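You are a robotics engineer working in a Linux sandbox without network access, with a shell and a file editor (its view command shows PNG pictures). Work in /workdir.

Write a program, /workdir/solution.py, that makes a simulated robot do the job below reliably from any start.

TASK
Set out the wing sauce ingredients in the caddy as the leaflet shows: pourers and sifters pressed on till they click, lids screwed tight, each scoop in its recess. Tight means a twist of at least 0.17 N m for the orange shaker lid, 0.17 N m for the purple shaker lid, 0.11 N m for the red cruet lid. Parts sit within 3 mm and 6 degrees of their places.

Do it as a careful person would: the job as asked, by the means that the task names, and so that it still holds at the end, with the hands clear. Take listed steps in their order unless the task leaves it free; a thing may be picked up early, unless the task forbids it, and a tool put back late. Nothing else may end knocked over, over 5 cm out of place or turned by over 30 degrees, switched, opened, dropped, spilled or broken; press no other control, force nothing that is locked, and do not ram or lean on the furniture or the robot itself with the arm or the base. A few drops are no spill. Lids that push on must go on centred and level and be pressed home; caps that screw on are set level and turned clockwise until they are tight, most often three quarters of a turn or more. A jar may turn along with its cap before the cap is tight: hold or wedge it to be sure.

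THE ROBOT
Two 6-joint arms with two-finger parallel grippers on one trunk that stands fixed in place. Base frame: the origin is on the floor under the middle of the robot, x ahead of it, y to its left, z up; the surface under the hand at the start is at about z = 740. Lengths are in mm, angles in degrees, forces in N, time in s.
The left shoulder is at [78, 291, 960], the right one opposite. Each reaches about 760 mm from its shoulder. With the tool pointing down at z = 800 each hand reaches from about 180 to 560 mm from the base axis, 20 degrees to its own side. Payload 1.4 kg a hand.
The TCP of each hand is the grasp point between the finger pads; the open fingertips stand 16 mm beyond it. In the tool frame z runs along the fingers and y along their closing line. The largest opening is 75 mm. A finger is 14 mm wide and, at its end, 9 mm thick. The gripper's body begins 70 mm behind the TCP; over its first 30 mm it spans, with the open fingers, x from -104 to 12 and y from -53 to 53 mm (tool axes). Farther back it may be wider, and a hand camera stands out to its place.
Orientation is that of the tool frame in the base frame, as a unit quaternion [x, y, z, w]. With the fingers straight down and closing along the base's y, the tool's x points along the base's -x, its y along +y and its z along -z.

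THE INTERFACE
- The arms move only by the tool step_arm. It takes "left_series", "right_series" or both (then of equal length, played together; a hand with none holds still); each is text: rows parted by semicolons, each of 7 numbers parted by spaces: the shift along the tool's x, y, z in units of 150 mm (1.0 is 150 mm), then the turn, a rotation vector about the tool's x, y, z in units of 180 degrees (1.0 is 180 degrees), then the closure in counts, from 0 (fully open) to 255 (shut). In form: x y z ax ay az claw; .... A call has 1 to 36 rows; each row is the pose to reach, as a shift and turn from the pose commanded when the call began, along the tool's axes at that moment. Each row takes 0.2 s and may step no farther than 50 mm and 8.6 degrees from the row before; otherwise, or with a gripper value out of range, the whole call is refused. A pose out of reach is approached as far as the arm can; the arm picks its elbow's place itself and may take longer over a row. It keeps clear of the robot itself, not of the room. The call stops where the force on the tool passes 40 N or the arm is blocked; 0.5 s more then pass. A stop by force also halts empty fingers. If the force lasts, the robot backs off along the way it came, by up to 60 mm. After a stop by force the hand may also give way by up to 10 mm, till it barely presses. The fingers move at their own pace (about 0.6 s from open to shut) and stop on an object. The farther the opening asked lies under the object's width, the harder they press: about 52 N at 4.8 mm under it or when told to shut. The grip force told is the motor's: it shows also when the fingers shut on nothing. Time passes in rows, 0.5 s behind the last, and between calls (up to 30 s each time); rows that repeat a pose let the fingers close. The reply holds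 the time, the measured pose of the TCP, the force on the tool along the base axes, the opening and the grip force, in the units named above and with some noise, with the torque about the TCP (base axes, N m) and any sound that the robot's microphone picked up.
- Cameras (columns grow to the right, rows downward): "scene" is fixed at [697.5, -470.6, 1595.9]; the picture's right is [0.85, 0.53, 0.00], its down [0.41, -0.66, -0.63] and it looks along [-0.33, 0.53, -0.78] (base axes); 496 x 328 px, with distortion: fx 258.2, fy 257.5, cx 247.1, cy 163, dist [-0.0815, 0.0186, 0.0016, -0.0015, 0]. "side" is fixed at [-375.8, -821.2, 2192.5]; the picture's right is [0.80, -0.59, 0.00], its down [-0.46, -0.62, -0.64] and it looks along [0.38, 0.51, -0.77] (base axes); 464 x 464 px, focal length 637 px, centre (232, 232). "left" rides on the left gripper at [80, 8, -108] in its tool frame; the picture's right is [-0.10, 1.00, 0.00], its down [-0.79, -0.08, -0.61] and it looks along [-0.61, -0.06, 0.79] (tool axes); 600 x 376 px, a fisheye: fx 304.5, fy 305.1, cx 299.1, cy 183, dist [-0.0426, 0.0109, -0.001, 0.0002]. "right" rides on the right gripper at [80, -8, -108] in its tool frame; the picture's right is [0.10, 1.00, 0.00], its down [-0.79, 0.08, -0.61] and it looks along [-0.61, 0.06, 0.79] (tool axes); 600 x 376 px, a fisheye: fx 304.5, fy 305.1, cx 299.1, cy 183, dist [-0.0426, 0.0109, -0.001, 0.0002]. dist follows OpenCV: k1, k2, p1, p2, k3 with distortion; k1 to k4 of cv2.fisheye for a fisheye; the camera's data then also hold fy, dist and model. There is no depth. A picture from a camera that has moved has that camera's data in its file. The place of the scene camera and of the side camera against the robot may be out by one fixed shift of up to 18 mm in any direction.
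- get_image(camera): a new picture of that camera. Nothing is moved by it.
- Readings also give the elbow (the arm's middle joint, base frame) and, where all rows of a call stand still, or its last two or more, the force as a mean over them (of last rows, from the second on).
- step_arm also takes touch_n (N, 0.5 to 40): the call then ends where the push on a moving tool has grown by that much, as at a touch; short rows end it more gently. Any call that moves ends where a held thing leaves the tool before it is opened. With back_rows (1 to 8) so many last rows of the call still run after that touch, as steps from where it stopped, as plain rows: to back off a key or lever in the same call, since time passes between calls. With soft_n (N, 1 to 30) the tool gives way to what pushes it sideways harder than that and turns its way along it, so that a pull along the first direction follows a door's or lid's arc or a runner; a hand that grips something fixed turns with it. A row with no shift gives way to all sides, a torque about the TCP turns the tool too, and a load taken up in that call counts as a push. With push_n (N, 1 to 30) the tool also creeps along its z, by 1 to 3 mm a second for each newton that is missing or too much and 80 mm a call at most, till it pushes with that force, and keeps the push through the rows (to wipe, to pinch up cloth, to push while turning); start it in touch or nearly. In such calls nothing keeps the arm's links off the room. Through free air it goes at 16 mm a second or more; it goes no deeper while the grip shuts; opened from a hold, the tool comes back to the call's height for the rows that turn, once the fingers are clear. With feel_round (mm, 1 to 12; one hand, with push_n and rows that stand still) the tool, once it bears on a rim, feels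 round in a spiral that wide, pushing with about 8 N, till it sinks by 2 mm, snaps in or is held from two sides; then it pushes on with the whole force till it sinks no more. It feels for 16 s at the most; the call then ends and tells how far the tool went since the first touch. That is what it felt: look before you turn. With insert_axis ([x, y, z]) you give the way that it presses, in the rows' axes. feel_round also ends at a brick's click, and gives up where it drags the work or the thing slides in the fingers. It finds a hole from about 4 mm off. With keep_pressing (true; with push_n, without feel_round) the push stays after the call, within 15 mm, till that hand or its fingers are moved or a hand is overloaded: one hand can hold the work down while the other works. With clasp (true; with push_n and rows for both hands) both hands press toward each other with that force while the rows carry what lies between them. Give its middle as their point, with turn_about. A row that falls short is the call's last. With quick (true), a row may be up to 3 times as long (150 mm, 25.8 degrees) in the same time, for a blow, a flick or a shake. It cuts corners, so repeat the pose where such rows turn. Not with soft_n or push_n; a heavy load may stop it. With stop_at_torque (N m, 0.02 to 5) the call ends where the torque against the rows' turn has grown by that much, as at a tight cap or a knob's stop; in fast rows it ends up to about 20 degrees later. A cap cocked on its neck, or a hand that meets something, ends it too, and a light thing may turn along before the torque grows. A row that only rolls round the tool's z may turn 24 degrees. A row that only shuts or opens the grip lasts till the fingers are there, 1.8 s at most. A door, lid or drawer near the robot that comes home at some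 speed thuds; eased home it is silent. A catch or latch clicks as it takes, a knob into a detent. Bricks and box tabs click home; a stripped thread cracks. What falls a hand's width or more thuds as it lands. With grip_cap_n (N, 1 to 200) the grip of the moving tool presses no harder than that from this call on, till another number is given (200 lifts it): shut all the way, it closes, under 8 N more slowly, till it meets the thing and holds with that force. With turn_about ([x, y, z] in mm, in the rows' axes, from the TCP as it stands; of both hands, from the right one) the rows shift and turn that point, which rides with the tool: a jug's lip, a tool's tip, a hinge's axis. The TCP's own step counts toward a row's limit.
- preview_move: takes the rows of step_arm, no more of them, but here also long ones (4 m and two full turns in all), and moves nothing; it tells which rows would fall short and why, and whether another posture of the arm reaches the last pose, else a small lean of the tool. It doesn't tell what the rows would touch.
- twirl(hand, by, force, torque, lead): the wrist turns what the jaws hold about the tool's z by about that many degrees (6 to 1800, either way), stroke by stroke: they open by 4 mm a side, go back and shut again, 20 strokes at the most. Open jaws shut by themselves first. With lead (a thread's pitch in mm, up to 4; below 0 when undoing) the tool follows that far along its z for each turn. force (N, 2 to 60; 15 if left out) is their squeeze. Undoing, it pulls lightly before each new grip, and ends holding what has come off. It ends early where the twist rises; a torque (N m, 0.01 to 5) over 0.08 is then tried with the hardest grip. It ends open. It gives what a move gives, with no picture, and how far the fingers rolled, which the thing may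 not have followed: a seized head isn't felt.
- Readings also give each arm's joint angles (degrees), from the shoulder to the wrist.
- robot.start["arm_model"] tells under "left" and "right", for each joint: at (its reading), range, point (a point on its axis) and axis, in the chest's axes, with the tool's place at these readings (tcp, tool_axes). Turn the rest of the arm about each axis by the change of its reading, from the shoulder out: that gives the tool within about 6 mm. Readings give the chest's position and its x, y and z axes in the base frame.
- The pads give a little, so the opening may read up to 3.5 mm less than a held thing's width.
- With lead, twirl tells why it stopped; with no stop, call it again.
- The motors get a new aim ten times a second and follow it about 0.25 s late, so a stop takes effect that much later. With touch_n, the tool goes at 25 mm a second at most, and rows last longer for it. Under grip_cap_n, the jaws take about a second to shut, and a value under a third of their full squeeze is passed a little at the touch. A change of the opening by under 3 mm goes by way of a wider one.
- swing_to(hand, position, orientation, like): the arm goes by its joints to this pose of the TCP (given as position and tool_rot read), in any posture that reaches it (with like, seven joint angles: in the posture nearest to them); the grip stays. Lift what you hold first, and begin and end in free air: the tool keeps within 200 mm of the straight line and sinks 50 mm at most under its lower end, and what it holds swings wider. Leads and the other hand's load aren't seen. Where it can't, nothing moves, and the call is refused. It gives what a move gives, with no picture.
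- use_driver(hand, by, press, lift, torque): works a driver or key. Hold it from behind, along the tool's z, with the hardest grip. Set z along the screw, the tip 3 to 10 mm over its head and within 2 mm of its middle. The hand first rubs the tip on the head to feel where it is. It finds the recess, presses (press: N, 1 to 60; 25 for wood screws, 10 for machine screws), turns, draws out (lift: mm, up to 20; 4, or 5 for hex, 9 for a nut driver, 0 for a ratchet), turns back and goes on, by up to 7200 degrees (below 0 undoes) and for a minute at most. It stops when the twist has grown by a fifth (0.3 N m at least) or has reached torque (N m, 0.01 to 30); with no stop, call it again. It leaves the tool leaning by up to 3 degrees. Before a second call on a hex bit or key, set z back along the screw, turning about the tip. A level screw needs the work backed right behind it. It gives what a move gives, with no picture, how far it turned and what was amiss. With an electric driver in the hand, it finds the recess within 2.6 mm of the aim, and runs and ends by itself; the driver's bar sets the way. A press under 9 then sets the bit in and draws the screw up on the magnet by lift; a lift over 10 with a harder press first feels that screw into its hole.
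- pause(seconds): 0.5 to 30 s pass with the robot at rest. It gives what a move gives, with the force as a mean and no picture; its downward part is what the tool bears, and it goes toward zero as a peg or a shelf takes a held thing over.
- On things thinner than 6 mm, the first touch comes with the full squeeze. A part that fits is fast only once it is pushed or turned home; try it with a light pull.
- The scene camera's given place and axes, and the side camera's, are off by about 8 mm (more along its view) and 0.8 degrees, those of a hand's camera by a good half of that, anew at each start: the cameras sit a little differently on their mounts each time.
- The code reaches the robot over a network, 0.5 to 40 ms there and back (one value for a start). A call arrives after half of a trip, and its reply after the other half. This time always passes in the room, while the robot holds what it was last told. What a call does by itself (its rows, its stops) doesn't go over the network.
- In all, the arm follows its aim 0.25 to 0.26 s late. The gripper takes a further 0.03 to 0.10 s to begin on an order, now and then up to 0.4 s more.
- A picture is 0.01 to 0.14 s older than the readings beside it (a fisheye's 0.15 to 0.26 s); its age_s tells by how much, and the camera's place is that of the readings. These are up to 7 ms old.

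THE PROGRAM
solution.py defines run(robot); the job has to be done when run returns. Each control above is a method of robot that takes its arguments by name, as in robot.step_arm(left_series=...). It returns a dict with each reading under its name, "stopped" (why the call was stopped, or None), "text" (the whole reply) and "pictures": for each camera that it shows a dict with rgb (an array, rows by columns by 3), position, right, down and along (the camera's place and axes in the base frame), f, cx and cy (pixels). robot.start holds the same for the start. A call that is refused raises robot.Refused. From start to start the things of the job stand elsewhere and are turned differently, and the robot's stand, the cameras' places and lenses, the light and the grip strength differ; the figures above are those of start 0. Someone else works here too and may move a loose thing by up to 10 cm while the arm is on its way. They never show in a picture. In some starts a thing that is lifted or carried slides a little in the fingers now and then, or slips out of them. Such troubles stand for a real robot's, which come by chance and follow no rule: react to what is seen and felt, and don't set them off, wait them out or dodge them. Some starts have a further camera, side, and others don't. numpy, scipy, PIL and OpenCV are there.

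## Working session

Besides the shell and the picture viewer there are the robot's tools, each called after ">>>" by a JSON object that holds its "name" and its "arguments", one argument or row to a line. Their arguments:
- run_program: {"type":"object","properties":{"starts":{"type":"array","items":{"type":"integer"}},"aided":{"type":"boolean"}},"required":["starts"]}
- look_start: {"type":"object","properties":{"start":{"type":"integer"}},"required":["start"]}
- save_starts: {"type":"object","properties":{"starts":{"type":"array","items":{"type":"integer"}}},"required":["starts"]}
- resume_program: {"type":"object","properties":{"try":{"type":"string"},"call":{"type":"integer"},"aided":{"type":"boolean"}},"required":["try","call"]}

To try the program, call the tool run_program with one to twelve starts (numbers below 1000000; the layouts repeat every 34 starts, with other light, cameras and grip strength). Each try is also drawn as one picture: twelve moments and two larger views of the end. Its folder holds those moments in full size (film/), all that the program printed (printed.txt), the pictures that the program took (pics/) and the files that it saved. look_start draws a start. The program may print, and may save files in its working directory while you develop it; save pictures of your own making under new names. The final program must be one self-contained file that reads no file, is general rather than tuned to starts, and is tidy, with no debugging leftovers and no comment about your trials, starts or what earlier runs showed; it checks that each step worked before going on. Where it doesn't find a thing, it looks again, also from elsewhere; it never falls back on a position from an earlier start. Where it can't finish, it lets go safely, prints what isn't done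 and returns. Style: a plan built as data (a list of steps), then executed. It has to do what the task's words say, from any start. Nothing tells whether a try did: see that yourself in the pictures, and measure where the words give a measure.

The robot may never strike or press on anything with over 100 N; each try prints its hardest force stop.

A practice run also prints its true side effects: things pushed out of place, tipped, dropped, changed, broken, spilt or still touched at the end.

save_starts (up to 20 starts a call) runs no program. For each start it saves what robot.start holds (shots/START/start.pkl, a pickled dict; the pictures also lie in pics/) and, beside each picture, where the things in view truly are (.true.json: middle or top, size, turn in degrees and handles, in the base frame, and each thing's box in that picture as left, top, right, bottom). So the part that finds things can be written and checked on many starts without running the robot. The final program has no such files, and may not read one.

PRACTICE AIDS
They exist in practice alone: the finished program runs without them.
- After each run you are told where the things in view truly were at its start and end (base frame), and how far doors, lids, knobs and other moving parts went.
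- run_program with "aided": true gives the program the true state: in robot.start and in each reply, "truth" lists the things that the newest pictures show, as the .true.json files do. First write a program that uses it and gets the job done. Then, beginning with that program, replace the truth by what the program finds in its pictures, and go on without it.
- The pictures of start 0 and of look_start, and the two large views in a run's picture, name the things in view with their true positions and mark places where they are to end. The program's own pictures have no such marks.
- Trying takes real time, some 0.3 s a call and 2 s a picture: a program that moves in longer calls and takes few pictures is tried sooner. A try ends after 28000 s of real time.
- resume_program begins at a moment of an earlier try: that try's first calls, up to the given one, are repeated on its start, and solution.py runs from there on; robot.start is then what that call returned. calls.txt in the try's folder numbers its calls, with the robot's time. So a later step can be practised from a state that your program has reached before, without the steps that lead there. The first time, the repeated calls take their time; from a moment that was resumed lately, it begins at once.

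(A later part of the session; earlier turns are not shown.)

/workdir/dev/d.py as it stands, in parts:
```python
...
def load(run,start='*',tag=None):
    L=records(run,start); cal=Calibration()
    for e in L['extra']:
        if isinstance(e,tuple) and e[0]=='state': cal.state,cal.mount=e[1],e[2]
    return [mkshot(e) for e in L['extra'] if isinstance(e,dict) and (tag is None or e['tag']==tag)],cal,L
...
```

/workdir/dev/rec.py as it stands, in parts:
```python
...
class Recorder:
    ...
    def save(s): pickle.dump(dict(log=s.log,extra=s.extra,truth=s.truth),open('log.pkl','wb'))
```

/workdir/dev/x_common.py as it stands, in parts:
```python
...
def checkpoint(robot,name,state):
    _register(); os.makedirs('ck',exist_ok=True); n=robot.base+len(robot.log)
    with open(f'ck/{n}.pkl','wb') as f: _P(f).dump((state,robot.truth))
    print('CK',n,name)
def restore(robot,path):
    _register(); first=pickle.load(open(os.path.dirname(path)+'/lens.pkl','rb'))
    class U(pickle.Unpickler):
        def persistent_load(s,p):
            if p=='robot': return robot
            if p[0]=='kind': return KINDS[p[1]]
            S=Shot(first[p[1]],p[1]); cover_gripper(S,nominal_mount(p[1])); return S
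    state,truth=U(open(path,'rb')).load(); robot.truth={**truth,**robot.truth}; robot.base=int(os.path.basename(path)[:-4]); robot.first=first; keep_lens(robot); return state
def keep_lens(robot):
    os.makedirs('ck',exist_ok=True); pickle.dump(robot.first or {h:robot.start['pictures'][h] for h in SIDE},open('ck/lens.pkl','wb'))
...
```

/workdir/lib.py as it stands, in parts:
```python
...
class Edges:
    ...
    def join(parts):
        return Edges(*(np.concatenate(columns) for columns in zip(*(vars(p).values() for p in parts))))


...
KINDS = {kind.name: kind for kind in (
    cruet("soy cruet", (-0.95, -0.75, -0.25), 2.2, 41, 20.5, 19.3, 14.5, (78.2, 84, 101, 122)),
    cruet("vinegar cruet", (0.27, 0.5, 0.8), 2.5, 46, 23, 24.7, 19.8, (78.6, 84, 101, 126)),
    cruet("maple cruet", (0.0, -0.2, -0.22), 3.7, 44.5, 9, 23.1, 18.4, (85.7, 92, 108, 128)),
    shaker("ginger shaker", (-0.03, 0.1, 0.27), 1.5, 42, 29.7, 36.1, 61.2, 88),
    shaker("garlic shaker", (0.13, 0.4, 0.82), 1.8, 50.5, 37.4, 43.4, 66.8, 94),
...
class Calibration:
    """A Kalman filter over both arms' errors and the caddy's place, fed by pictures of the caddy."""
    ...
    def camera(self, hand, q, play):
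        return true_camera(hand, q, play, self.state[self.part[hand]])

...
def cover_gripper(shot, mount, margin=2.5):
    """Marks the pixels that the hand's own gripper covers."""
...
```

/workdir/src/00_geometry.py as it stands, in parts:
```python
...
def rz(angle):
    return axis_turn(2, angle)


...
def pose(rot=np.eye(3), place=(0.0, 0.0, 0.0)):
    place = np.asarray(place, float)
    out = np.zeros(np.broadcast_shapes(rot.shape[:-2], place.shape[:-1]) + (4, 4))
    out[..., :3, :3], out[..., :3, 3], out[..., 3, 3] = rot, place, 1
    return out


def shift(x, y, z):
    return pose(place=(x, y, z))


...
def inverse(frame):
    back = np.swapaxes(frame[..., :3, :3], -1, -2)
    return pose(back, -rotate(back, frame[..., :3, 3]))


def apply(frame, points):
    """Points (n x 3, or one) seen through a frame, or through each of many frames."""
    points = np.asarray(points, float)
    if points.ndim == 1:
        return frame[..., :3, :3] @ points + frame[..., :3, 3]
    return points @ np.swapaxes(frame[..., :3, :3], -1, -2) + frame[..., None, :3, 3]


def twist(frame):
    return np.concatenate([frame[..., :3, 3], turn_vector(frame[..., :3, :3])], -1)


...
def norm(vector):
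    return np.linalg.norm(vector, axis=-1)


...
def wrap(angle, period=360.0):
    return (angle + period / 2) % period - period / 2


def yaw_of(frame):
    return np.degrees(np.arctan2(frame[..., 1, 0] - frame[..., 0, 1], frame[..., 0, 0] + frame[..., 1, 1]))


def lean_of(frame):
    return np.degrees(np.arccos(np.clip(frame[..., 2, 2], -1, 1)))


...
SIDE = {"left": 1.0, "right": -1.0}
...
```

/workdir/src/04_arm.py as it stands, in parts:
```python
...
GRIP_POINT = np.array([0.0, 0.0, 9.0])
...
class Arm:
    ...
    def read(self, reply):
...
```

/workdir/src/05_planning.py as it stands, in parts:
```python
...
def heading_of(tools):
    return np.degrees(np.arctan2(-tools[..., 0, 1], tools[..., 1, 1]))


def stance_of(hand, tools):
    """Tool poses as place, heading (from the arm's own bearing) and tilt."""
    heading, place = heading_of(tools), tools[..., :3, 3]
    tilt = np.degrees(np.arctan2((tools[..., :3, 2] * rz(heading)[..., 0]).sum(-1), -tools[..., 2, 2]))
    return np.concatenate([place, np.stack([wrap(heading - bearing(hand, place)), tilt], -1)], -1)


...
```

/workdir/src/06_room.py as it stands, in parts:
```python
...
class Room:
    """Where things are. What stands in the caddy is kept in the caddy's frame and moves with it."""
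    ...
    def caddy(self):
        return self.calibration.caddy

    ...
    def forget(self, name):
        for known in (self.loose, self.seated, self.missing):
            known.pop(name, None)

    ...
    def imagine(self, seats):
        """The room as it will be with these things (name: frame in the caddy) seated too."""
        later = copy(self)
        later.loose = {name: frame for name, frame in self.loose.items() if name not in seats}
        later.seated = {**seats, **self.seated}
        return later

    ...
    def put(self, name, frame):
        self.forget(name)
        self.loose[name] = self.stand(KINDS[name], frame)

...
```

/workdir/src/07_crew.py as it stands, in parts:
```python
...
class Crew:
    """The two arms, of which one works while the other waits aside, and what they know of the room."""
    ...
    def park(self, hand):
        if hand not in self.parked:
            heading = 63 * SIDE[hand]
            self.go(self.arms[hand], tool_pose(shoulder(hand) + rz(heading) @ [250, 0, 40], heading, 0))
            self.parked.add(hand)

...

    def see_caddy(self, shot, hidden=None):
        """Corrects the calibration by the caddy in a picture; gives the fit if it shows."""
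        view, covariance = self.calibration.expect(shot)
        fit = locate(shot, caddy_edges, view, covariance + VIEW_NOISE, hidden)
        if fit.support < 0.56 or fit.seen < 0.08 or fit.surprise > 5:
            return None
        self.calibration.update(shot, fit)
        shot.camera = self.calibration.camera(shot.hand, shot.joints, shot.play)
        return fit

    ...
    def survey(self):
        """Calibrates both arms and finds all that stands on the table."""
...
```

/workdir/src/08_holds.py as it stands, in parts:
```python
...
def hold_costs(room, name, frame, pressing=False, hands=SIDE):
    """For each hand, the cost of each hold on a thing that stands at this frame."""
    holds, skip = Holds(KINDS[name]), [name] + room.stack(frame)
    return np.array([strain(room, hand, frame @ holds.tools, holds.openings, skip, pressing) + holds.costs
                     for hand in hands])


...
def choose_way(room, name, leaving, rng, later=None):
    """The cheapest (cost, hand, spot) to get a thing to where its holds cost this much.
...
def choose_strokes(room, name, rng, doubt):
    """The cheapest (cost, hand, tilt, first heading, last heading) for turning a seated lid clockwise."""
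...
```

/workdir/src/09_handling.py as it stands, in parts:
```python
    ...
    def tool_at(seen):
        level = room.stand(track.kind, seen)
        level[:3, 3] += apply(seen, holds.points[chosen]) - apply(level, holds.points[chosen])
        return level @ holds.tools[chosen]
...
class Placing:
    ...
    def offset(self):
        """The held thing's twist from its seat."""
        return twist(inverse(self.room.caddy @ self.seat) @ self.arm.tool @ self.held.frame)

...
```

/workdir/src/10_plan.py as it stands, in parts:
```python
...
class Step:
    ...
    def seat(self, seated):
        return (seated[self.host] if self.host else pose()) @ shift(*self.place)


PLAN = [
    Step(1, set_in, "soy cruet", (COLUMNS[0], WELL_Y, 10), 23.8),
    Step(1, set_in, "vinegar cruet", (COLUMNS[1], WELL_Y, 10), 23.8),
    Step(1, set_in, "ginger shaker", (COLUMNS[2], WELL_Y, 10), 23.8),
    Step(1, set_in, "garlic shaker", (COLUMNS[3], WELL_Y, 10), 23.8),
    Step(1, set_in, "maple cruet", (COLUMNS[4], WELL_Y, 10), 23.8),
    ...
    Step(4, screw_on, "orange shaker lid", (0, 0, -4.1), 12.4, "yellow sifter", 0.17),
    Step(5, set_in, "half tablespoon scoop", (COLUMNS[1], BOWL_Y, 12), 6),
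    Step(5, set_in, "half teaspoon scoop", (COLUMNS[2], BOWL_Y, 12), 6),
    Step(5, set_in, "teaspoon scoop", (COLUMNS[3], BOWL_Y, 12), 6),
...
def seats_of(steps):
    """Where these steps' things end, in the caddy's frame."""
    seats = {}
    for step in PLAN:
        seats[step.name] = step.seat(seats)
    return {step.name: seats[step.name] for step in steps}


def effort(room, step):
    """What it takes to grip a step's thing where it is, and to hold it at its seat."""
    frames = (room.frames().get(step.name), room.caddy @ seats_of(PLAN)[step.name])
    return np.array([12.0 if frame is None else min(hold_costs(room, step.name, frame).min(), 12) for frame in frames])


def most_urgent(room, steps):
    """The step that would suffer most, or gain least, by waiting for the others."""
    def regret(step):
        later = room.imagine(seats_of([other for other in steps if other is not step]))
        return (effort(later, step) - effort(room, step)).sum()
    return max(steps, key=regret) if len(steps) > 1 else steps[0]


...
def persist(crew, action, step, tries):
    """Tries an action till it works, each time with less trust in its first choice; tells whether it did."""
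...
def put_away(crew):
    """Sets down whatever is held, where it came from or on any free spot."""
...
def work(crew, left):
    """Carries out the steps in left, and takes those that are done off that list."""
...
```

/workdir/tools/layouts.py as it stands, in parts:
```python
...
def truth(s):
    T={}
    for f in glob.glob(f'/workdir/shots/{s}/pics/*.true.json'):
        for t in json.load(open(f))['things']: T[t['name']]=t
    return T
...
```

```bash
cd /workdir && cat src/09_handling.py; cat dev/x_common.py dev/rec.py dev/d.py dev/det.py; cat mk.sh py build.py; ps aux | grep python | head
```

```text
# ---------------------------------------------------------------------------- handling

SLIDE = (4, 4, 4, 4)


def review(crew, name):
    """Finds a thing again from close by, and what stands round it; gives its track."""
    room, shot, before = crew.room, crew.look(), crew.room.frames()[name]
    lean = 2.5 if KINDS[name].family == "scoop" else 0.3
    track = Track(name, before, (3.5, 2.5, lean, 3))
    if not crew.see(shot, track, pose(), (8, 4, lean, 8)):
        room.lose(name, before[:3, 3])
        raise Setback("it is not where it was")
    offset = (track.frame - before)[:3, 3] * [1, 1, 0]
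    for other, frame in list(room.loose.items()):
        if other != name and norm((frame - before)[:3, 3]) < 170:
            neighbour = Track(other, shift(*offset / 2) @ frame, (3.5, 1, 0.3, 2))
            if crew.see(shot, neighbour, raised(pose(), track.frame[2, 3] - before[2, 3])) and neighbour.shown > 0.5:
                room.put(other, neighbour.frame)
    for index, tray in enumerate(room.trays):
        if TRAY_RIM.distance(apply(inverse(tray), before[:3, 3])) < 120:
            expected = inverse(shot.camera) @ shift(*offset[:2] / 2, track.frame[2, 3] - before[2, 3]) @ tray
            fit = locate(shot, tray_edges, expected, np.array([3.5, 3.5, 1, 0.2, 0.2, 0.7]), room.cover(shot))
            if fit.support > 0.6 and fit.seen > 0.1:
                room.trays[index] = pose(rz(yaw_of(shot.camera @ fit.frame)), [*apply(shot.camera, fit.frame[:3, 3])[:2], TABLE_Z])
    if name in room.loose:
        room.put(name, track.frame)
    return track


def close_on(crew, track, tool_at, rise, width):
    """Lowers the open hand from over a thing, looks once more and grips it; tool_at gives the pose for its frame."""
    arm = crew.arm
    arm.settle(raised(tool_at(track.frame), rise - 14), 1.6, tries=3)
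    arm.slide(raised(tool_at(track.frame), 5), 60)
    if not crew.see(arm.look(), track, pose(), (3, 2, 1, 3)) and track.shown > 0.3:
        crew.room.lose(track.kind.name, track.frame[:3, 3])
        raise Setback("it is no longer under the hand")
    tool = tool_at(track.frame)
    arm.settle(raised(tool, 4), 1.2, tries=3)
    for _ in range(2):
        if arm.tool[2, 3] > tool[2, 3] + 1.2:
            arm.bear(tool, 0)
    if arm.tool[2, 3] > tool[2, 3] + 3.5:
        raise Setback("a finger stands on something")
    arm.grip(0)
    if not -5 < arm.opening - width < 2.5:
        raise Setback("the grip missed")


def take(crew, name, hand, leaving):
    """Lifts a thing by a hold that suits the place it goes to, where its holds cost this much."""
    room, holds, arm, chosen = crew.room, Holds(KINDS[name]), crew.use(hand), None
    whim = crew.rng.uniform(0, crew.doubt, len(holds.tools))
    for _ in range(3):
        frame = room.frames()[name]
        costs = holds.leg(hold_costs(room, name, frame, hands=[hand])[0], leaving) + whim
        if not np.isfinite(costs.min()):
            raise Setback("no hold is free")
        if chosen is not None and costs[chosen] < costs.min() + 0.5:
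            break
        chosen = costs.argmin()
        arm.aim_fingers(holds.openings[chosen])
        crew.go(arm, raised(frame @ holds.tools[chosen], holds.rises[chosen]))
        track = review(crew, name)

    def tool_at(seen):
        level = room.stand(track.kind, seen)
        level[:3, 3] += apply(seen, holds.points[chosen]) - apply(level, holds.points[chosen])
        return level @ holds.tools[chosen]
    close_on(crew, track, tool_at, holds.rises[chosen], holds.widths[chosen])
    track.frame = inverse(arm.tool) @ track.frame
    track.frame[1, 3] -= apply(track.frame, holds.points[chosen])[1]
    track.covariance += track.spread((0.5, 0.3, 0.3, 2))
    crew.see(arm.look(), track, arm.tool, (2, 2, 2, 4))
    track.width, track.opening, track.rise = arm.opening, holds.openings[chosen], holds.rises[chosen]
    track.origin, crew.held, arm.weight = room.frames()[name], track, track.kind.weight
    if name in room.loose:
        room.vacated.append(track.origin[:3, 3])
    room.forget(name)
    arm.slide(raised(arm.tool, 35), 70)
    check_hold(crew)


def check_hold(crew):
    if abs(crew.arm.opening - crew.held.width) > 4:
        raise Setback("it slipped out of the fingers")


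class Placing:
    """Sets the held thing on a seat (caddy's frame), into which it sinks by entry from the rim."""

    def __init__(self, crew, seat, entry=0.0, host=""):
        self.crew, self.arm, self.held, self.room = crew, crew.arm, crew.held, crew.room
        self.entry, self.host = entry, host
        seats = seat @ pose(rz(np.arange(0, 360, self.held.kind.period or 5)))
        costs = strain(self.room, self.arm.hand, self.room.caddy @ seats @ inverse(self.held.frame), self.held.opening,
                       self.room.stack(self.room.caddy @ seat), bool(host))
        self.seat = seats[np.argmin(costs + crew.rng.uniform(0, crew.doubt, len(costs)))]
        self.possible = np.isfinite(costs.min())

    def tool(self, height):
        return raised(self.room.caddy @ self.seat, height) @ inverse(self.held.frame)

    @property
    def offset(self):
        """The held thing's twist from its seat."""
        return twist(inverse(self.room.caddy @ self.seat) @ self.arm.tool @ self.held.frame)

    def look(self, host=None):
        check_hold(self.crew)
        shot = self.crew.look(need_caddy=self.entry > 0 and host is not None)
        self.crew.see(shot, self.held, self.arm.tool, SLIDE)
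        if host and self.crew.see(shot, host, self.room.caddy):
            self.seat = shift(*(host.frame[:2, 3] - self.seat[:2, 3]), 0) @ self.seat

    def approach(self):
        host = self.host and Track(self.host, self.room.seated[self.host], (0.6, 0.1, 0.1, 1))
        self.crew.go(self.arm, self.tool(self.entry + 35), load=block_balls(self.held.kind.solids, self.held.frame))
        self.look(host)
        self.arm.slide(self.tool(self.entry + 10), 60)
        self.look(host)
        if self.entry:
            self.arm.settle(self.tool(self.entry + 4), 0.7, self.held.frame[:3, 3])

    def descend(self):
        """Goes down till the thing bears on something; gives its height over the seat."""
        aim = self.offset[2]
        while self.offset[2] - aim < 3.6 and aim > -14:
            aim = max(aim - 5, self.offset[2] - 6)
            self.arm.bear(self.tool(aim), 0)
            check_hold(self.crew)
        return self.offset[2]

    def sink(self):
        """Down to the seat; where the thing stops on the rim, it is rubbed round to find the way in."""
        for radius in (4, 6, None):
            height = self.descend()
            if height < max(0.4 * self.entry, 2.5) or "snap" in self.arm.heard:
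                return
            if radius:
                self.arm.stir(self.tool(height - 2), radius, 2.0)
        if height > self.entry - 2:
            raise Setback("it does not go in")

    def press(self):
        height, strength = self.offset[2], self.arm.strength()
        for push in np.minimum([4, 7, 9, 11, 13, 15, 17, 20], strength):
            if "snap" in self.arm.heard or not self.arm.bear(self.tool(min(height, 1) - 1), push):
                break
        self.arm.bear(self.tool(min(height, 0)), 0)
        if "snap" not in self.arm.heard:
            raise Setback("it does not click")

    def let_go(self):
        """Opens the hand and lifts it clear; gives where the thing is in the caddy's frame."""
        arm, held = self.arm, self.held
        arm.weight = 0.0
        arm.bear(self.tool(self.offset[2] - 0.5), 0)
        frame = inverse(self.room.caddy) @ arm.tool @ held.frame
        arm.grip(held.opening)
        self.crew.held = None
        return frame

    def withdraw(self):
        self.arm.slide(raised(self.arm.tool, self.held.rise), 70)


def set_down(crew, spot):
    """Sets the held thing down on a flat spot."""
    placing = Placing(crew, inverse(crew.room.caddy) @ spot)
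    if not placing.possible:
        raise Setback("the hand can't set it down")
    placing.approach()
    if placing.descend() > 9:
        raise Setback("something is in the way")
    crew.room.put(placing.held.kind.name, crew.room.caddy @ placing.let_go())
    placing.withdraw()


def move_on(crew, name, leaving, later=None):
    """Takes a thing up, or one leg nearer to where its holds cost this much; tells whether it is still held."""
    if name not in crew.room.frames():
        crew.search(name)
    cost, hand, spot = choose_way(crew.room, name, leaving, crew.rng, later)
    if not np.isfinite(cost):
        raise Setback("no hand can bring it there")
    costs = leaving if spot is None else hold_costs(crew.room, name, spot)
    take(crew, name, hand, costs[list(SIDE).index(hand)])
    if spot is not None:
        set_down(crew, spot)
    return spot is None


def bring(crew, step):
    """Fetches the step's thing and lowers it to its seat; gives the placing, with the thing still held."""
    room = crew.room
    for _ in range(4):
        seat = step.seat(room.seated)
        if crew.held is not None or move_on(crew, step.name, hold_costs(room, step.name, room.caddy @ seat, bool(step.host))):
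            placing = Placing(crew, seat, step.entry, step.host)
            if placing.possible:
                placing.approach()
                crew.arm.heard = ""
                placing.sink()
                return placing
            set_down(crew, crew.held.origin)
    raise Setback("it does not get to its seat")


def leave(crew, step, placing):
    """Lets go of a thing on its seat and looks at how it sits."""
    frame = placing.let_go()
    crew.room.seated[step.name] = seat = placing.seat
    placing.withdraw()
    track = Track(step.name, pose(rz(yaw_of(frame)), [*seat[:3, 3]]), (1, 0.5, 0.3, 2))
    seen = crew.see(crew.look(), track, crew.room.caddy, (3, 4, 3, 3))
    miss = twist(inverse(seat) @ track.frame)
    if seen and norm(miss[:3]) < 3.5:
        crew.room.seated[step.name] = pose(rz(yaw_of(track.frame)), [*track.frame[:2, 3], seat[2, 3]])
    return seen, miss


def set_in(crew, step):
    """A bottle into its well, or a scoop into its recess."""
    placing = bring(crew, step)
    seen, miss = leave(crew, step, placing)
    if seen and (norm(miss[:3]) > 3.5 or norm(miss[3:]) > 6):
        crew.room.seated[step.name] = placing.seat @ from_twist(miss)
        raise Setback("it does not sit right")


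def press_on(crew, step):
    """A pourer or a sifter onto its bottle, till it clicks."""
    placing = bring(crew, step)
    placing.press()
    leave(crew, step, placing)


def screw_on(crew, step):
    """A lid onto its bottle, and tight."""
    if crew.held is not None or step.name not in crew.room.seated:
        leave(crew, step, bring(crew, step))
    tighten(crew, step)


def tighten(crew, step):
    """Turns a lid stroke by stroke about its upright till the twist is well over the one asked for."""
    room, (point, width, _) = crew.room, KINDS[step.name].grips[0]
    _, hand, tilt, first, last = choose_strokes(room, step.name, crew.rng, crew.doubt)
    arm, rise = crew.use(hand), KINDS[step.name].top - point[2] + 25
    arm.aim_fingers(width + 11)
    crew.go(arm, raised(grip_pose(apply(room.frames()[step.name], point), first, tilt), rise))
    track = review(crew, step.name)
    close_on(crew, track, lambda frame: grip_pose(apply(frame, point), first, tilt), rise, width)
    axis, turned = apply(track.frame, point), 0.0

    def tool(heading):
        return grip_pose(axis - UP * min(turned / 120, 4), heading, tilt)
    while turned < 1100:
        heading, twists = first, [0.0]
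        while heading > last and np.mean(twists[-2:]) < 2.2 * step.twist and twists[-1] < 3 * step.twist:
            stride = min(8 if max(twists[-2:]) < 0.085 else 2, heading - last)
            heading, turned = heading - stride, turned + stride
            if not arm.bear(tool(heading), 2, 60):
                raise Setback(arm.stop)
            twists.append(arm.moment[2])
        heading = heading_of(arm.tool)
        if twists[-1] > 2.2 * step.twist:
            break
        arm.bear(tool(heading), 0)
        arm.grip(width + 11)
        arm.move(tool(np.linspace(heading, heading + wrap(first - heading), 25)[1:]), 150)
        arm.settle(tool(first), 1.3, tries=3)
        arm.grip(0)
        if not -5 < arm.opening - width < 2.5:
            raise Setback("the grip missed")
    else:
        raise Setback("it does not get tight")
    arm.bear(tool(heading), 0)
    arm.bear(tool(heading_of(arm.tool) + 4.5), 0)
    arm.grip(width + 11)
    arm.slide(raised(arm.tool, rise), 70)


def recover(crew):
    """After a setback: sees whether the hand still holds its thing, and lifts it clear."""
    arm = crew.arm
    if crew.held is not None and abs(arm.opening - crew.held.width) > 4:
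        crew.room.lose(crew.held.kind.name, apply(arm.tool, crew.held.frame[:3, 3]))
        crew.held, arm.weight = None, 0.0
    if crew.held is None and arm.closure == 255:
        arm.grip(arm.opening + 11)
    for height in (40, 20):
        try:
            return arm.slide(raised(arm.tool, height), 60)
        except Setback:
            continue
import sys,pickle,types,os,time; sys.path.insert(0,'/workdir/dev')
from rec import Recorder
cv2.setNumThreads(1)
_m=types.ModuleType('solmod'); sys.modules['solmod']=_m
_own=Shot.__module__
def _register():
    for k,v in list(globals().items()):
        if isinstance(v,type) and v.__module__ in(_own,'solmod'): v.__module__='solmod'; setattr(_m,k,v)
class _P(pickle.Pickler):
    def persistent_id(s,o): return 'robot' if isinstance(o,Recorder) else ('kind',o.name) if isinstance(o,Kind) else ('lens',o.hand) if isinstance(o,Shot) else None
def checkpoint(robot,name,state):
    _register(); os.makedirs('ck',exist_ok=True); n=robot.base+len(robot.log)
    with open(f'ck/{n}.pkl','wb') as f: _P(f).dump((state,robot.truth))
    print('CK',n,name)
def restore(robot,path):
    _register(); first=pickle.load(open(os.path.dirname(path)+'/lens.pkl','rb'))
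    class U(pickle.Unpickler):
        def persistent_load(s,p):
            if p=='robot': return robot
            if p[0]=='kind': return KINDS[p[1]]
            S=Shot(first[p[1]],p[1]); cover_gripper(S,nominal_mount(p[1])); return S
    state,truth=U(open(path,'rb')).load(); robot.truth={**truth,**robot.truth}; robot.base=int(os.path.basename(path)[:-4]); robot.first=first; keep_lens(robot); return state
def keep_lens(robot):
    os.makedirs('ck',exist_ok=True); pickle.dump(robot.first or {h:robot.start['pictures'][h] for h in SIDE},open('ck/lens.pkl','wb'))
_look=Arm.look
def _dev_look(a):
    S=_look(a); r=a.robot; S.call=r.base+len(r.log); os.makedirs('sh',exist_ok=True)
    cv2.imwrite(f'sh/{S.call}.png',S.rgb[...,::-1].astype(np.uint8),[cv2.IMWRITE_PNG_COMPRESSION,1])
    S.rec=dict(call=S.call,tag=r.tag,hand=S.hand,focal=S.focal,centre=S.centre,dist=S.dist,joints=S.joints,play=S.play,opening=S.opening,camera=S.camera,mount=a.calibration.mount[S.hand],fits=[]); r.extra.append(S.rec); return S
Arm.look=_dev_look
import pickle,time,numpy as np
np.set_printoptions(precision=2,suppress=True,linewidth=190)
class Recorder:
    def __init__(s,robot): s._r=robot; s.start=robot.start; s.Refused=robot.Refused; s.log=[]; s.tag=''; s.truth={}; s._truth(robot.start); s.extra=[]; s.base=0; s.first={}
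    def _truth(s,r):
        for t in r.get('truth') or []: s.truth[t['name']]=t
    def __getattr__(s,n):
        f=getattr(s._r,n)
        def g(**k):
            r=f(**k); s._truth(r); s.log.append((n,{a:b for a,b in k.items() if not a.endswith('series')},{a:b for a,b in r.items() if a not in('left','right','scene','side','pictures','truth','text')},s.tag)); return r
        return g
    def save(s): pickle.dump(dict(log=s.log,extra=s.extra,truth=s.truth),open('log.pkl','wb'))
import sys,pickle,time,glob; sys.path[:0]=['/workdir','/workdir/tools','/workdir/dev']
from lib import *; from mont import mont
np.set_printoptions(precision=2,suppress=True,linewidth=170)
def folder(run,start='*'): return sorted(glob.glob(f'/workdir/runs/{run:03d}_start{start}'))[0]
def records(run,start='*'):
    f=folder(run,start); L=pickle.load(open(f+'/log.pkl','rb'))
    for e in L['extra']:
        if isinstance(e,dict): e['folder']=f
    return L
def mkshot(e):
    C=e['camera']; rgb=cv2.imread(f"{e['folder']}/sh/{e['call']}.png")[...,::-1]
    S=Shot(dict(rgb=rgb,f=e['focal'][0],fy=e['focal'][1],cx=e['centre'][0],cy=e['centre'][1],dist=e['dist'],right=C[:3,0],down=C[:3,1],along=C[:3,2],position=C[:3,3]),e['hand'],e['opening'])
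    S.joints,S.play,S.tag,S.rec,S.bamboo=e['joints'],e['play'],e['tag'],e,e.get('bamboo')
    cover_gripper(S,e['mount']); return S
def load(run,start='*',tag=None):
    L=records(run,start); cal=Calibration()
    for e in L['extra']:
        if isinstance(e,tuple) and e[0]=='state': cal.state,cal.mount=e[1],e[2]
    return [mkshot(e) for e in L['extra'] if isinstance(e,dict) and (tag is None or e['tag']==tag)],cal,L
def gam(rgb,g=0.75): return (255*(np.clip(rgb,0,255)/255)**g).astype(np.uint8)
def crop(S,at,half=45,k=4,edges=None,frame=None,g=0.75):
    """pinhole view toward `at`, upright, +-half mm, k px/mm"""
    eye=S.camera[:3,3]; z=unit(at-eye); x=unit(np.cross(z,UP)+1e-6); y=np.cross(z,x); t=(np.arange(int(2*half*k))+.5)/k-half
    im=gam(sample(S.rgb,S.pixels(at+t[None,:,None]*x+t[:,None,None]*y),cv2.INTER_CUBIC),g)
    if edges is not None:
        P=apply(frame,edges.places)-eye; P=P/(P@z)[:,None]*norm(at-eye)
        for u,v in zip(P@x,P@y): cv2.circle(im,(int((u+half)*k),int((v+half)*k)),1 if k>2.5 else 0,(0,255,0),-1)
    return im
def draw(shot,items,k=1,g=0.8):
    im=cv2.resize(gam(shot.rgb,g),None,fx=k,fy=k,interpolation=cv2.INTER_CUBIC)
    for model,frame,*col in items:
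        if frame is None: continue
        for u in shot.project(apply(frame,model(inverse(frame)[:3,3]).places)): cv2.circle(im,(int((u[0]+.5)*k),int((u[1]+.5)*k)),0 if k<2 else 1,col[0] if col else (0,255,0),-1)
    return im
def frames(s,cal):
    from layouts import truth
    T=truth(s%34); c=T['bamboo caddy']; G=cal.caddy@inverse(pose(rz(c['yaw']),[*c['centre'][:2],740])); F={}
    for n,t in T.items():
        if n not in KINDS: continue
        F[n]=G@pose(rz(t['yaw']),[*t['centre'][:2],t['centre'][2]-t['size'][2]/2])
        if 'scoop' in n: F[n]=F[n]@shift(0,t['size'][1]/2-t['size'][0]/2,0)
    return F
from d import *
def survey(run,s):
    shots,cal,_=load(run,s)
    for S in shots: S.camera=cal.camera(S.hand,S.joints,S.play)
    for h in SIDE:
        b=bamboo_colour([S for S in shots if S.hand==h][:6],cal.caddy)
        for S in shots:
            if S.hand==h: S.bamboo=b
    return shots,cal
def detect(run,s,show=False):
    shots,cal=survey(run,s); F=frames(s,cal); room=Room(cal); leads=[]
    import lib; w=lib.weigh_up
    def spy(kind,*a): r=w(kind,*a); leads.append((r[0],r[1],kind.name)); return r
    lib.weigh_up=spy
    t=time.time(); find_furniture(room,shots); t1=time.time(); find_things(room,list(KINDS),shots); t2=time.time(); lib.weigh_up=w
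    out=[f'start {s} {t1-t:.0f}s {t2-t1:.0f}s trays {len(room.trays)} leaf {None if room.leaflet is None else twist(room.leaflet)[[0,1,5]].round()}']; line=''
    for n,k in KINDS.items():
        ref=F.get(n,room.loose.get(n)); L=[(m,norm(f[:2,3]-ref[:2,3]) if ref is not None else 99,f) for m,f,nn in leads if nn==n]
        good=max([m for m,dd,f in L if dd<20],default=0); bad=max([m for m,dd,f in L if dd>=20],default=0)
        err=norm(room.loose[n][:2,3]-ref[:2,3]) if n in room.loose else 999; dy=wrap(yaw_of(room.loose[n])-yaw_of(ref),k.period) if k.period and n in room.loose else 0
        line+=f'{good*100:2.0f}/{bad*100:2.0f}({err:2.0f}) '
        if err>18 or abs(dy)>8: out.append(f'   !! {n} err {err:.0f} yaw {dy:.0f} true {None if ref is None else ref[:3,3]}')
    out.insert(1,line); pickle.dump((cal.state,cal.mount,room.loose,room.trays,room.leaflet),open(f'/workdir/dev/rooms/{s%34}.pkl','wb')); return '\n'.join(out)
def job(a): return detect(*a)
if __name__=='__main__':
    import multiprocessing as mp; cv2.setNumThreads(1)
    jobs=[tuple(map(int,a.split(':'))) for a in sys.argv[1:]] or [(28,s) for s in (0,4,32)]+[(29,s) for s in (1,3,8,19,20,26,29,33)]
    print('soy       vinegar   maple     ginger    garlic    blue      beige     yellow    white     red       orange    purple    1/2tsp    tsp       1/2tbsp   tbsp')
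    with mp.Pool(2) as p:
        for r in p.imap(job,jobs): print(r,flush=True)
#!/bin/bash
cd /workdir; cat dev/x_common.py dev/$1.py > /tmp/extra.py; python3 build.py /tmp/extra.py; python3 -c "import ast;ast.parse(open('/workdir/solution.py').read())"
#!/bin/bash
cd /workdir/dev; export OMP_NUM_THREADS=1 OPENBLAS_NUM_THREADS=1; python3 /workdir/build.py lib; exec python3 -c "from d import *
import sys; exec(sys.stdin.read())"
import glob,sys
def build(extra=None,out='solution.py'):
    s=''.join(open(f).read().rstrip('\n')+'\n\n\n' for f in sorted(glob.glob('/workdir/src/*.py'))).rstrip('\n')+'\n'
    open('/workdir/lib.py','w').write(s)
    if extra: s+='\n\n'+open(extra).read()
    if out: open('/workdir/'+out,'w').write(s)
if __name__=='__main__':
    if len(sys.argv)>1 and sys.argv[1]=='lib': build(out=None)
    else: build(sys.argv[1] if len(sys.argv)>1 else None)
agent     5150  0.0  0.0   4320  2664 ?        S    13:06   0:00 grep python
```

View /workdir/start0/pics/000_side.png

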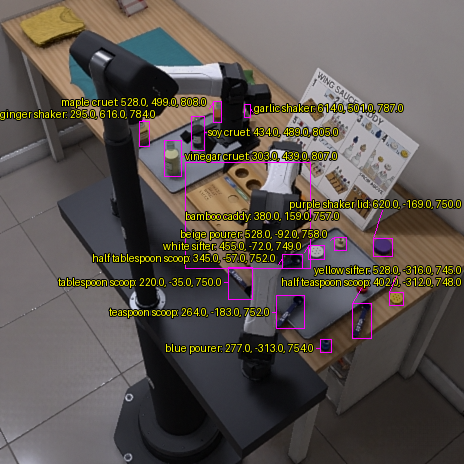

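```bash
cd /workdir && ls dev/rooms runs view | head -120; cat dev/x10.py; cat tools/layouts.py; cat /tmp/det.txt | tail -8
```

```text
dev/rooms:
0.pkl
1.pkl
12.pkl
19.pkl
2.pkl
20.pkl
26.pkl
29.pkl
3.pkl
32.pkl
33.pkl
4.pkl
7.pkl
8.pkl
9.pkl

runs:
003_start4
004_start0
005_start14
006_start0
007_start0
008_start0
009_start0
010_start0
011_start30
012_start30
013_start30
014_start1
014_start12
014_start2
014_start3
014_start7
014_start9
015_start0
016_start0
017_start0
018_start0
019_start0
020_start0
021_start0
022_start0
023_start0
024_start0
025_start0
026_start0
027_start0
028_start0
028_start32
028_start4
029_start1
029_start19
029_start20
029_start26
029_start29
029_start3
029_start33
029_start8

view:
a.png
b.png
c.png
m0.png
m1.png
m2.png
plot.png
def run(robot):
    robot=Recorder(robot); keep_lens(robot); crew=Crew(robot); t=time.process_time()
    try:
        shots=crew.survey()
        for S in shots: S.rec.update(camera=S.camera,mount=crew.calibration.mount[S.hand],bamboo=S.bamboo)
        robot.extra.append(('state',crew.calibration.state,crew.calibration.mount)); checkpoint(robot,'survey',crew); print(len(shots),crew.calibration.state[-3:],'cpu %.0f'%(time.process_time()-t))
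    finally: robot.save()
import json,glob,pickle,cv2,numpy as np
def truth(s):
    T={}
    for f in glob.glob(f'/workdir/shots/{s}/pics/*.true.json'):
        for t in json.load(open(f))['things']: T[t['name']]=t
    return T
if __name__=='__main__':
    names=set()
    for s in range(34):
        T=truth(s); names|=set(T)
        st=pickle.load(open(f'shots/{s}/start.pkl','rb'))
        c=T['bamboo caddy']
        print(s,c['centre'],c['yaw'],c['foot_top_z'],list(st['pictures']),st['left_position'],st['right_position'],st['chest position'],st['pictures']['scene']['position'],st['pictures']['scene']['rgb'].shape,st['pictures']['left']['rgb'].shape,st['pictures']['left']['f'])
    print(names)
    for n in sorted(names):
        A=np.array([truth(s)[n]['centre']+truth(s)[n]['size']+[truth(s)[n]['tilt']] for s in range(34) if n in truth(s)])
        print(n,len(A),A.min(0),A.max(0))
start 0 9s 61s trays 2 leaf [616. 121.  -0.]
72/ 0( 3) 71/ 0( 3) 70/ 0( 6) 66/ 0( 5) 66/ 0( 7) 67/ 0( 2) 72/ 0( 1) 77/ 0( 2) 80/ 0( 2) 73/ 0( 0) 86/ 0( 2) 84/ 0( 2) 69/52( 2) 60/60( 2) 68/53( 4) 58/42( 4) 
start 4 9s 59s trays 2 leaf [672. 234.  -3.]
70/ 0( 0) 69/ 0( 1) 69/ 0( 8) 61/ 0( 2) 62/ 0( 4) 69/ 0( 1) 67/ 0( 3) 84/ 0( 2) 78/ 0( 2) 75/ 0( 0) 86/ 0( 0) 79/ 0( 0) 72/58( 1) 66/57( 3) 63/56( 1) 68/49( 1) 
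start 32 14s 82s trays 2 leaf [729. 187.  -3.]
66/ 0( 7) 67/ 0( 1) 57/17( 4) 60/ 0( 3) 63/ 0( 7) 69/ 0( 7) 72/ 0( 5) 84/ 0( 4) 87/ 0( 3) 69/ 0( 0) 92/ 0( 2) 84/ 0( 3) 72/60( 5) 65/63( 3) 65/56( 4) 75/51( 4) 
start 1 13s 62s trays 2 leaf [685.  69.   1.]
68/ 0( 3) 67/ 0( 1) 71/ 0( 3) 62/ 0( 2) 59/ 0( 3) 74/ 0( 1) 77/ 0( 0) 86/ 0( 1) 86/ 0( 1) 82/ 0( 0) 84/ 0( 1) 86/ 0( 1) 65/65( 1) 67/63( 2) 66/56( 1) 72/45( 2) 
```

```bash
cd /workdir && cat > dev/plantest.py <<'E'
from d import *
def room_of(l):
    st,mount,loose,trays,leaf=pickle.load(open(f'/workdir/dev/rooms/{l}.pkl','rb')); cal=Calibration(); cal.state,cal.mount=st,mount
    room=Room(cal); room.loose,room.trays,room.leaflet=dict(loose),trays,leaf; return room
def plan(l):
    room=room_of(l); rng=np.random.default_rng(0); t=time.time(); out=[f'layout {l} n={len(room.loose)} caddy {room.calibration.state[-3:]}']
    for step in PLAN:
        if step.stage>1 and step.name in room.loose:
            later=room.imagine(seats_of([o for o in PLAN if o.stage<step.stage])); a,b=effort(later,step)[0],effort(room,step)[0]
            if a>b+DETOUR:
                c,h,spot=choose_way(room,step.name,hold_costs(later,step.name,room.caddy@seats_of(PLAN)[step.name]),rng,later)
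                out.append(f'  forward {step.name} {a:.1f} {b:.1f} -> {c:.1f} {h} {None if spot is None else spot[:3,3]}')
                if spot is not None: room.put(step.name,spot)
    line='  '
    for stage in range(1,6):
        steps=[s for s in PLAN if s.stage==stage]
        while steps:
            step=most_urgent(room,steps); steps.remove(step); seat=seats_of(PLAN)[step.name]; txt=step.name.replace('half ','h').replace('tablespoon','TB').replace('teaspoon','ts').split()[0][:6]+':'
            if step.name in room.loose:
                for k in range(3):
                    c,h,spot=choose_way(room,step.name,hold_costs(room,step.name,room.caddy@seat,bool(step.host)),rng)
                    txt+=f'{h[0]}{c:.1f}'
                    if spot is None: break
                    txt+='>'; room.vacated.append(room.loose[step.name][:3,3]); room.put(step.name,spot)
                room.vacated.append(room.loose[step.name][:3,3])
            room.forget(step.name); room.seated[step.name]=seat
            if stage==4:
                try: c,h,tilt,a,b=choose_strokes(room,step.name,rng,0); txt+=f'[{h[0]}{c:.1f} t{tilt} s{a-b:.0f}]'
                except Setback: txt+='[NONE]'
            line+=txt+' '
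    out.append(line+f' ({time.time()-t:.0f}s)'); return '\n'.join(out)
if __name__=='__main__':
    for l in sys.argv[1:]: print(plan(int(l)),flush=True)
E
python3 build.py lib; cd dev; OMP_NUM_THREADS=1 OPENBLAS_NUM_THREADS=1 timeout 550 python3 plantest.py 0 4
```

```text
layout 0 n=16 caddy [371.44 162.21 -90.98]
  garlic:l0.5 vinega:l0.1 soy:l0.2 ginger:l0.3 maple:l0.2 blue:l1.5 beige:l0.8 yellow:r1.2 white:l0.5 orange:l0.5[l1.5 t0 s80] purple:r0.5[l1.5 t20 s80] red:r0.5[l1.0 t20 s120] hTB:l2.2 hts:r0.5 ts:r2.0 TB:l4.4  (37s)
layout 4 n=16 caddy [441.08 212.27 -89.46]
  garlic:l0.3 soy:l0.1 vinega:l0.2 ginger:l0.3 maple:l2.2 blue:l1.1 beige:l1.7 yellow:r3.5>l0.2 white:l0.9 orange:r3.0>l0.3[l2.1 t10 s80] purple:l0.5[l1.8 t20 s60] red:r1.0[l1.2 t26 s120] hTB:r3.5>l0.2 hts:l0.7 TB:r0.3 ts:l0.3  (51s)
```

```bash
cd /workdir && cat > dev/xf.py <<'E'
import json,traceback
R=None; CREW=None
def short(n): return n.replace('half ','h').replace('tablespoon','TB').replace('teaspoon','ts').replace(' scoop','').split()[0]
def N(): return R.base+len(R.log)
def say(*a): print(N(),*a,flush=True)
def tcaddy():
    c=R.truth.get('bamboo caddy'); return None if c is None else pose(rz(c['yaw']),[*c['centre'][:2],740])
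def tin(n):
    """true frame in the caddy"""
    t=R.truth.get(n)
    if t is None or tcaddy() is None: return None
    F=inverse(tcaddy())@pose(rz(t['yaw']),[*t['centre'][:2],t['centre'][2]-t['size'][2]/2])
    return F@shift(0,t['size'][1]/2-t['size'][0]/2,0) if 'scoop' in n else F
def tstr(n):
    F=tin(n); return 'no truth' if F is None else f"true {F[:3,3].round(1)} yaw {yaw_of(F):.0f} tilt {R.truth[n]['tilt']}"
def hook(owner,name):
    def deco(f):
        old=owner[name] if isinstance(owner,dict) else getattr(owner,name)
        new=lambda *a,**k: f(old,*a,**k)
        if isinstance(owner,dict): owner[name]=new
        else: setattr(owner,name,new)
    return deco
G=globals()
@hook(Track,'see')
def _(old,s,shot,base,hidden,doubt=None):
    before=s.frame; ok=old(s,shot,base,hidden,doubt); ch=twist(inverse(before)@s.frame); F=inverse(CREW.room.caddy)@base@s.frame; T=tin(s.kind.name)
    shot.rec['fits'].append((s.kind.name,inverse(shot.camera)@base@s.frame,s.support,s.shown,ok,inverse(shot.camera)@base@before,R.truth.get(s.kind.name)))
    if doubt is not None or not ok or s.kind.name in CREW.room.seated:
        say(f'   see {short(s.kind.name)} {"ok" if ok else "NO"} sup {s.support:.2f} seen {s.shown:.2f} ch {ch.round(1)} lean {lean_of(F):.1f}',('' if T is None else f'err {(F-T)[:3,3].round(1)}'))
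    return ok
@hook(Crew,'see_caddy')
def _(old,s,shot,hidden=None):
    b=inverse(shot.camera)@s.room.caddy; fit=old(s,shot,hidden)
    if fit is not None: shot.rec['fits'].append(('caddy',fit.frame,fit.support,fit.seen,True,b,R.truth.get('bamboo caddy'))); shot.rec['camera']=shot.camera
    if s.surveyed:
        d=twist(inverse(s.room.caddy)@shot.camera@b) if fit else 0
        say('   caddy',('--' if fit is None else f'sup {fit.support:.2f} seen {fit.seen:.2f} surprise {fit.surprise:.1f} d {d.round(1)}'))
    return fit
@hook(G,'take')
def _(old,crew,name,hand,leaving):
    say('take',short(name),hand); r=old(crew,name,hand,leaving); a=crew.arm
    say('  taken stance',stance_of(hand,a.tool).round(0),'open',a.opening,'in hand',crew.held.frame[:3,3].round(1),'F',a.force.round(1),tstr(name)); return r
@hook(G,'close_on')
def _(old,crew,track,tool_at,rise,width):
    try: return old(crew,track,tool_at,rise,width)
    finally: a=crew.arm; say('  closed off',(apply(a.tool,GRIP_POINT)-apply(tool_at(track.frame),GRIP_POINT)).round(1),'opening',a.opening,'/',width,'F',a.force.round(1))
def _pl(name):
    @hook(Placing,name)
    def _(old,s,*a):
        try: return old(s,*a)
        finally: say(f'  {name} off {s.offset.round(1)} push {s.arm.push:.1f} heard {s.arm.heard!r} stop {s.arm.stop}',stance_of(s.arm.hand,s.arm.tool)[3:].round(0) if name=='approach' else '',tstr(s.held.kind.name))
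for _n in ('approach','descend','press','let_go'): _pl(_n)
@hook(Arm,'stir')
def _(old,a,*b): say('  STIR',b[1:]); return old(a,*b)
@hook(Arm,'bear')
def _(old,a,tool,push,*b,**k):
    r=old(a,tool,push,*b,**k); R.extra.append(('bear',N(),R.tag,a.hand,tool,a.tool,push,a.force,a.moment,a.heard,a.stop,a.opening)); return r
@hook(G,'leave')
def _(old,crew,step,placing):
    r=old(crew,step,placing); say('  left',r[0],r[1].round(1),tstr(step.name),'seat',placing.seat[:3,3].round(1)); return r
@hook(G,'tighten')
def _(old,crew,step):
    n=len(R.extra); checkpoint(R,'tighten '+step.name,(crew,LEFT))
    try: return old(crew,step)
    finally:
        B=[e for e in R.extra[n:] if isinstance(e,tuple) and e[0]=='bear' and e[6]==2]
        say('  twists',' '.join(f'{heading_of(e[5]):.0f}:{e[8][2]:.2f}' for e in B),tstr(step.name))
@hook(G,'persist')
def _(old,crew,action,step,tries):
    R.tag=step.name; n=N(); t=time.process_time()
    if action is not bring_forward: checkpoint(R,'before '+step.name,(crew,LEFT))
    r=old(crew,action,step,tries)
    if N()>n: say('STEP',action.__name__,step.name,r,N()-n,'calls cpu %.0f'%(time.process_time()-t)); R.save()
    if step.name in CFG.get('stop',()) and action is not bring_forward: raise SystemExit
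    return r
@hook(Crew,'survey')
def _(old,s):
    old(s); R.extra.append(('state',s.calibration.state,dict(s.calibration.mount)))
    say('survey',s.calibration.state[-3:].round(0),'trays',len(s.room.trays),'leaf',s.room.leaflet is not None,' '.join(f'{short(n)}:'+('MISSING' if n not in s.room.loose else '?' if tin(n) is None else '%.0f'%norm((inverse(s.room.caddy)@s.room.loose[n]-tin(n))[:2,3])) for n in KINDS),'cpu %.0f'%time.process_time())
    checkpoint(R,'survey',(s,LEFT))
CFG=json.load(open('/workdir/dev/cfg.json'))
def run(robot):
    global R,CREW,LEFT
    R=robot=Recorder(robot); resumed=robot.start['clock']>1
    try:
        if resumed:
            CREW,LEFT=restore(robot,CFG['ck']); names=[s.name for s in LEFT]; LEFT[:]=[s for s in PLAN if s.name in names]
            for a in CREW.arms.values():
                j=a.joints; a.read(robot.start); a.command=a.command+a.joints-j; cover_gripper(a.lens,CREW.calibration.mount[a.hand]); say('resumed',a.hand,(a.joints-j).round(1))
        else: keep_lens(robot); CREW,LEFT=Crew(robot),list(PLAN)
        carry_out(robot,CREW,LEFT)
    except SystemExit: pass
    except Exception: traceback.print_exc(file=sys.stdout)
    finally:
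        robot.save()
        for n,F in seats_of(PLAN).items():
            T=tin(n)
            if T is not None and n not in [s.name for s in LEFT]: print('END',short(n),(T-F)[:3,3].round(1),'yaw %.0f'%wrap(yaw_of(T),KINDS[n].period or 1),'tilt',R.truth[n]['tilt'],end=' | ')
        print('\nLEFT',[short(s.name) for s in LEFT],'calls',N(),'cpu %.0f'%time.process_time())
E
python3 - <<'E'
p='/workdir/src/10_plan.py'; s=open(p).read()
i=s.index('def run(robot):')
s=s[:i]+'''def carry_out(robot, crew, left):
    try:
        if not crew.surveyed:
            crew.survey()
        for step in left:
            if step.stage > 1 and not crew.room.seated:
                persist(crew, bring_forward, step, 3)
        work(crew, left)
        work(crew, left)
        for hand in SIDE:
            crew.park(hand)
    except (Setback, robot.Refused) as trouble:
        print(f"Stopping: {trouble}")
        put_away(crew)
    print("Not done: " + ", ".join(step.name for step in left) if left else "The caddy is set out.")


def run(robot):
    carry_out(robot, Crew(robot), list(PLAN))
'''
open(p,'w').write(s)
E
sed -i 's/class _P(pickle.Pickler):/class _P(pickle.Pickler):/; s/def persistent_id(s,o): return .robot. if isinstance(o,Recorder) else/def persistent_id(s,o): return ("step",o.name) if isinstance(o,Step) else "robot" if isinstance(o,Recorder) else/; s/            if p\[0\]==.kind.: return KINDS\[p\[1\]\]/            if p[0]=="kind": return KINDS[p[1]]\n            if p[0]=="step": return next(x for x in PLAN if x.name==p[1])/' dev/x_common.py; grep -n "step" dev/x_common.py; echo '{}' > dev/cfg.json; ./mk.sh xf; cat /tmp/det.txt | tail -14; python3 -c "
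import pickle; s=pickle.load(open('/workdir/shots/0/start.pkl','rb')); print(list(s))"
```

```text
10:    def persistent_id(s,o): return ("step",o.name) if isinstance(o,Step) else "robot" if isinstance(o,Recorder) else ('kind',o.name) if isinstance(o,Kind) else ('lens',o.hand) if isinstance(o,Shot) else None
21:            if p[0]=="step": return next(x for x in PLAN if x.name==p[1])
start 0 9s 61s trays 2 leaf [616. 121.  -0.]
72/ 0( 3) 71/ 0( 3) 70/ 0( 6) 66/ 0( 5) 66/ 0( 7) 67/ 0( 2) 72/ 0( 1) 77/ 0( 2) 80/ 0( 2) 73/ 0( 0) 86/ 0( 2) 84/ 0( 2) 69/52( 2) 60/60( 2) 68/53( 4) 58/42( 4) 
start 4 9s 59s trays 2 leaf [672. 234.  -3.]
70/ 0( 0) 69/ 0( 1) 69/ 0( 8) 61/ 0( 2) 62/ 0( 4) 69/ 0( 1) 67/ 0( 3) 84/ 0( 2) 78/ 0( 2) 75/ 0( 0) 86/ 0( 0) 79/ 0( 0) 72/58( 1) 66/57( 3) 63/56( 1) 68/49( 1) 
start 32 14s 82s trays 2 leaf [729. 187.  -3.]
66/ 0( 7) 67/ 0( 1) 57/17( 4) 60/ 0( 3) 63/ 0( 7) 69/ 0( 7) 72/ 0( 5) 84/ 0( 4) 87/ 0( 3) 69/ 0( 0) 92/ 0( 2) 84/ 0( 3) 72/60( 5) 65/63( 3) 65/56( 4) 75/51( 4) 
start 1 13s 62s trays 2 leaf [685.  69.   1.]
68/ 0( 3) 67/ 0( 1) 71/ 0( 3) 62/ 0( 2) 59/ 0( 3) 74/ 0( 1) 77/ 0( 0) 86/ 0( 1) 86/ 0( 1) 82/ 0( 0) 84/ 0( 1) 86/ 0( 1) 65/65( 1) 67/63( 2) 66/56( 1) 72/45( 2) 
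start 3 12s 78s trays 2 leaf [708.  91.   2.]
63/ 0( 3) 69/ 0( 2) 69/ 0( 3) 64/ 0( 1) 62/ 0( 4) 69/ 0( 3) 67/ 0( 1) 85/ 0( 1) 78/ 0( 2) 73/ 0( 0) 90/ 0( 3) 81/ 0( 2) 70/64( 3) 74/59( 1) 72/60( 2) 71/51( 3) 
start 8 19s 95s trays 2 leaf [697.  82.  -3.]
65/ 0( 6) 57/ 0( 5) 67/ 0( 8) 57/ 0( 3) 62/ 0( 2) 72/ 0( 4) 79/ 0( 2) 71/ 0( 5) 78/ 0( 1) 69/ 0( 0) 82/ 0( 2) 91/ 0( 1) 71/60( 2) 63/59( 2) 69/57( 1) 76/51( 4) 
start 19 21s 92s trays 2 leaf [737.  94.   1.]
68/ 0( 3) 70/ 0( 4) 70/ 0( 5) 60/ 0( 1) 65/ 0( 3) 74/ 0( 7) 71/ 0( 8) 84/ 0( 9) 83/ 0( 4) 80/ 0( 0) 86/ 0( 6) 89/ 0( 6) 65/61( 5) 71/54( 2) 64/55( 4) 69/45( 5) 
['stopped', 'text', 'clock', 'left_position', 'left_tool_rot', 'left_contact_force', 'left_moment', 'left_width', 'left_grasp_force', 'left_joint angles', 'left_elbow', 'right_position', 'right_tool_rot', 'right_contact_force', 'right_moment', 'right_width', 'right_grasp_force', 'right_joint angles', 'right_elbow', 'chest position', 'chest axes', 'pictures', 'arm_model']
```

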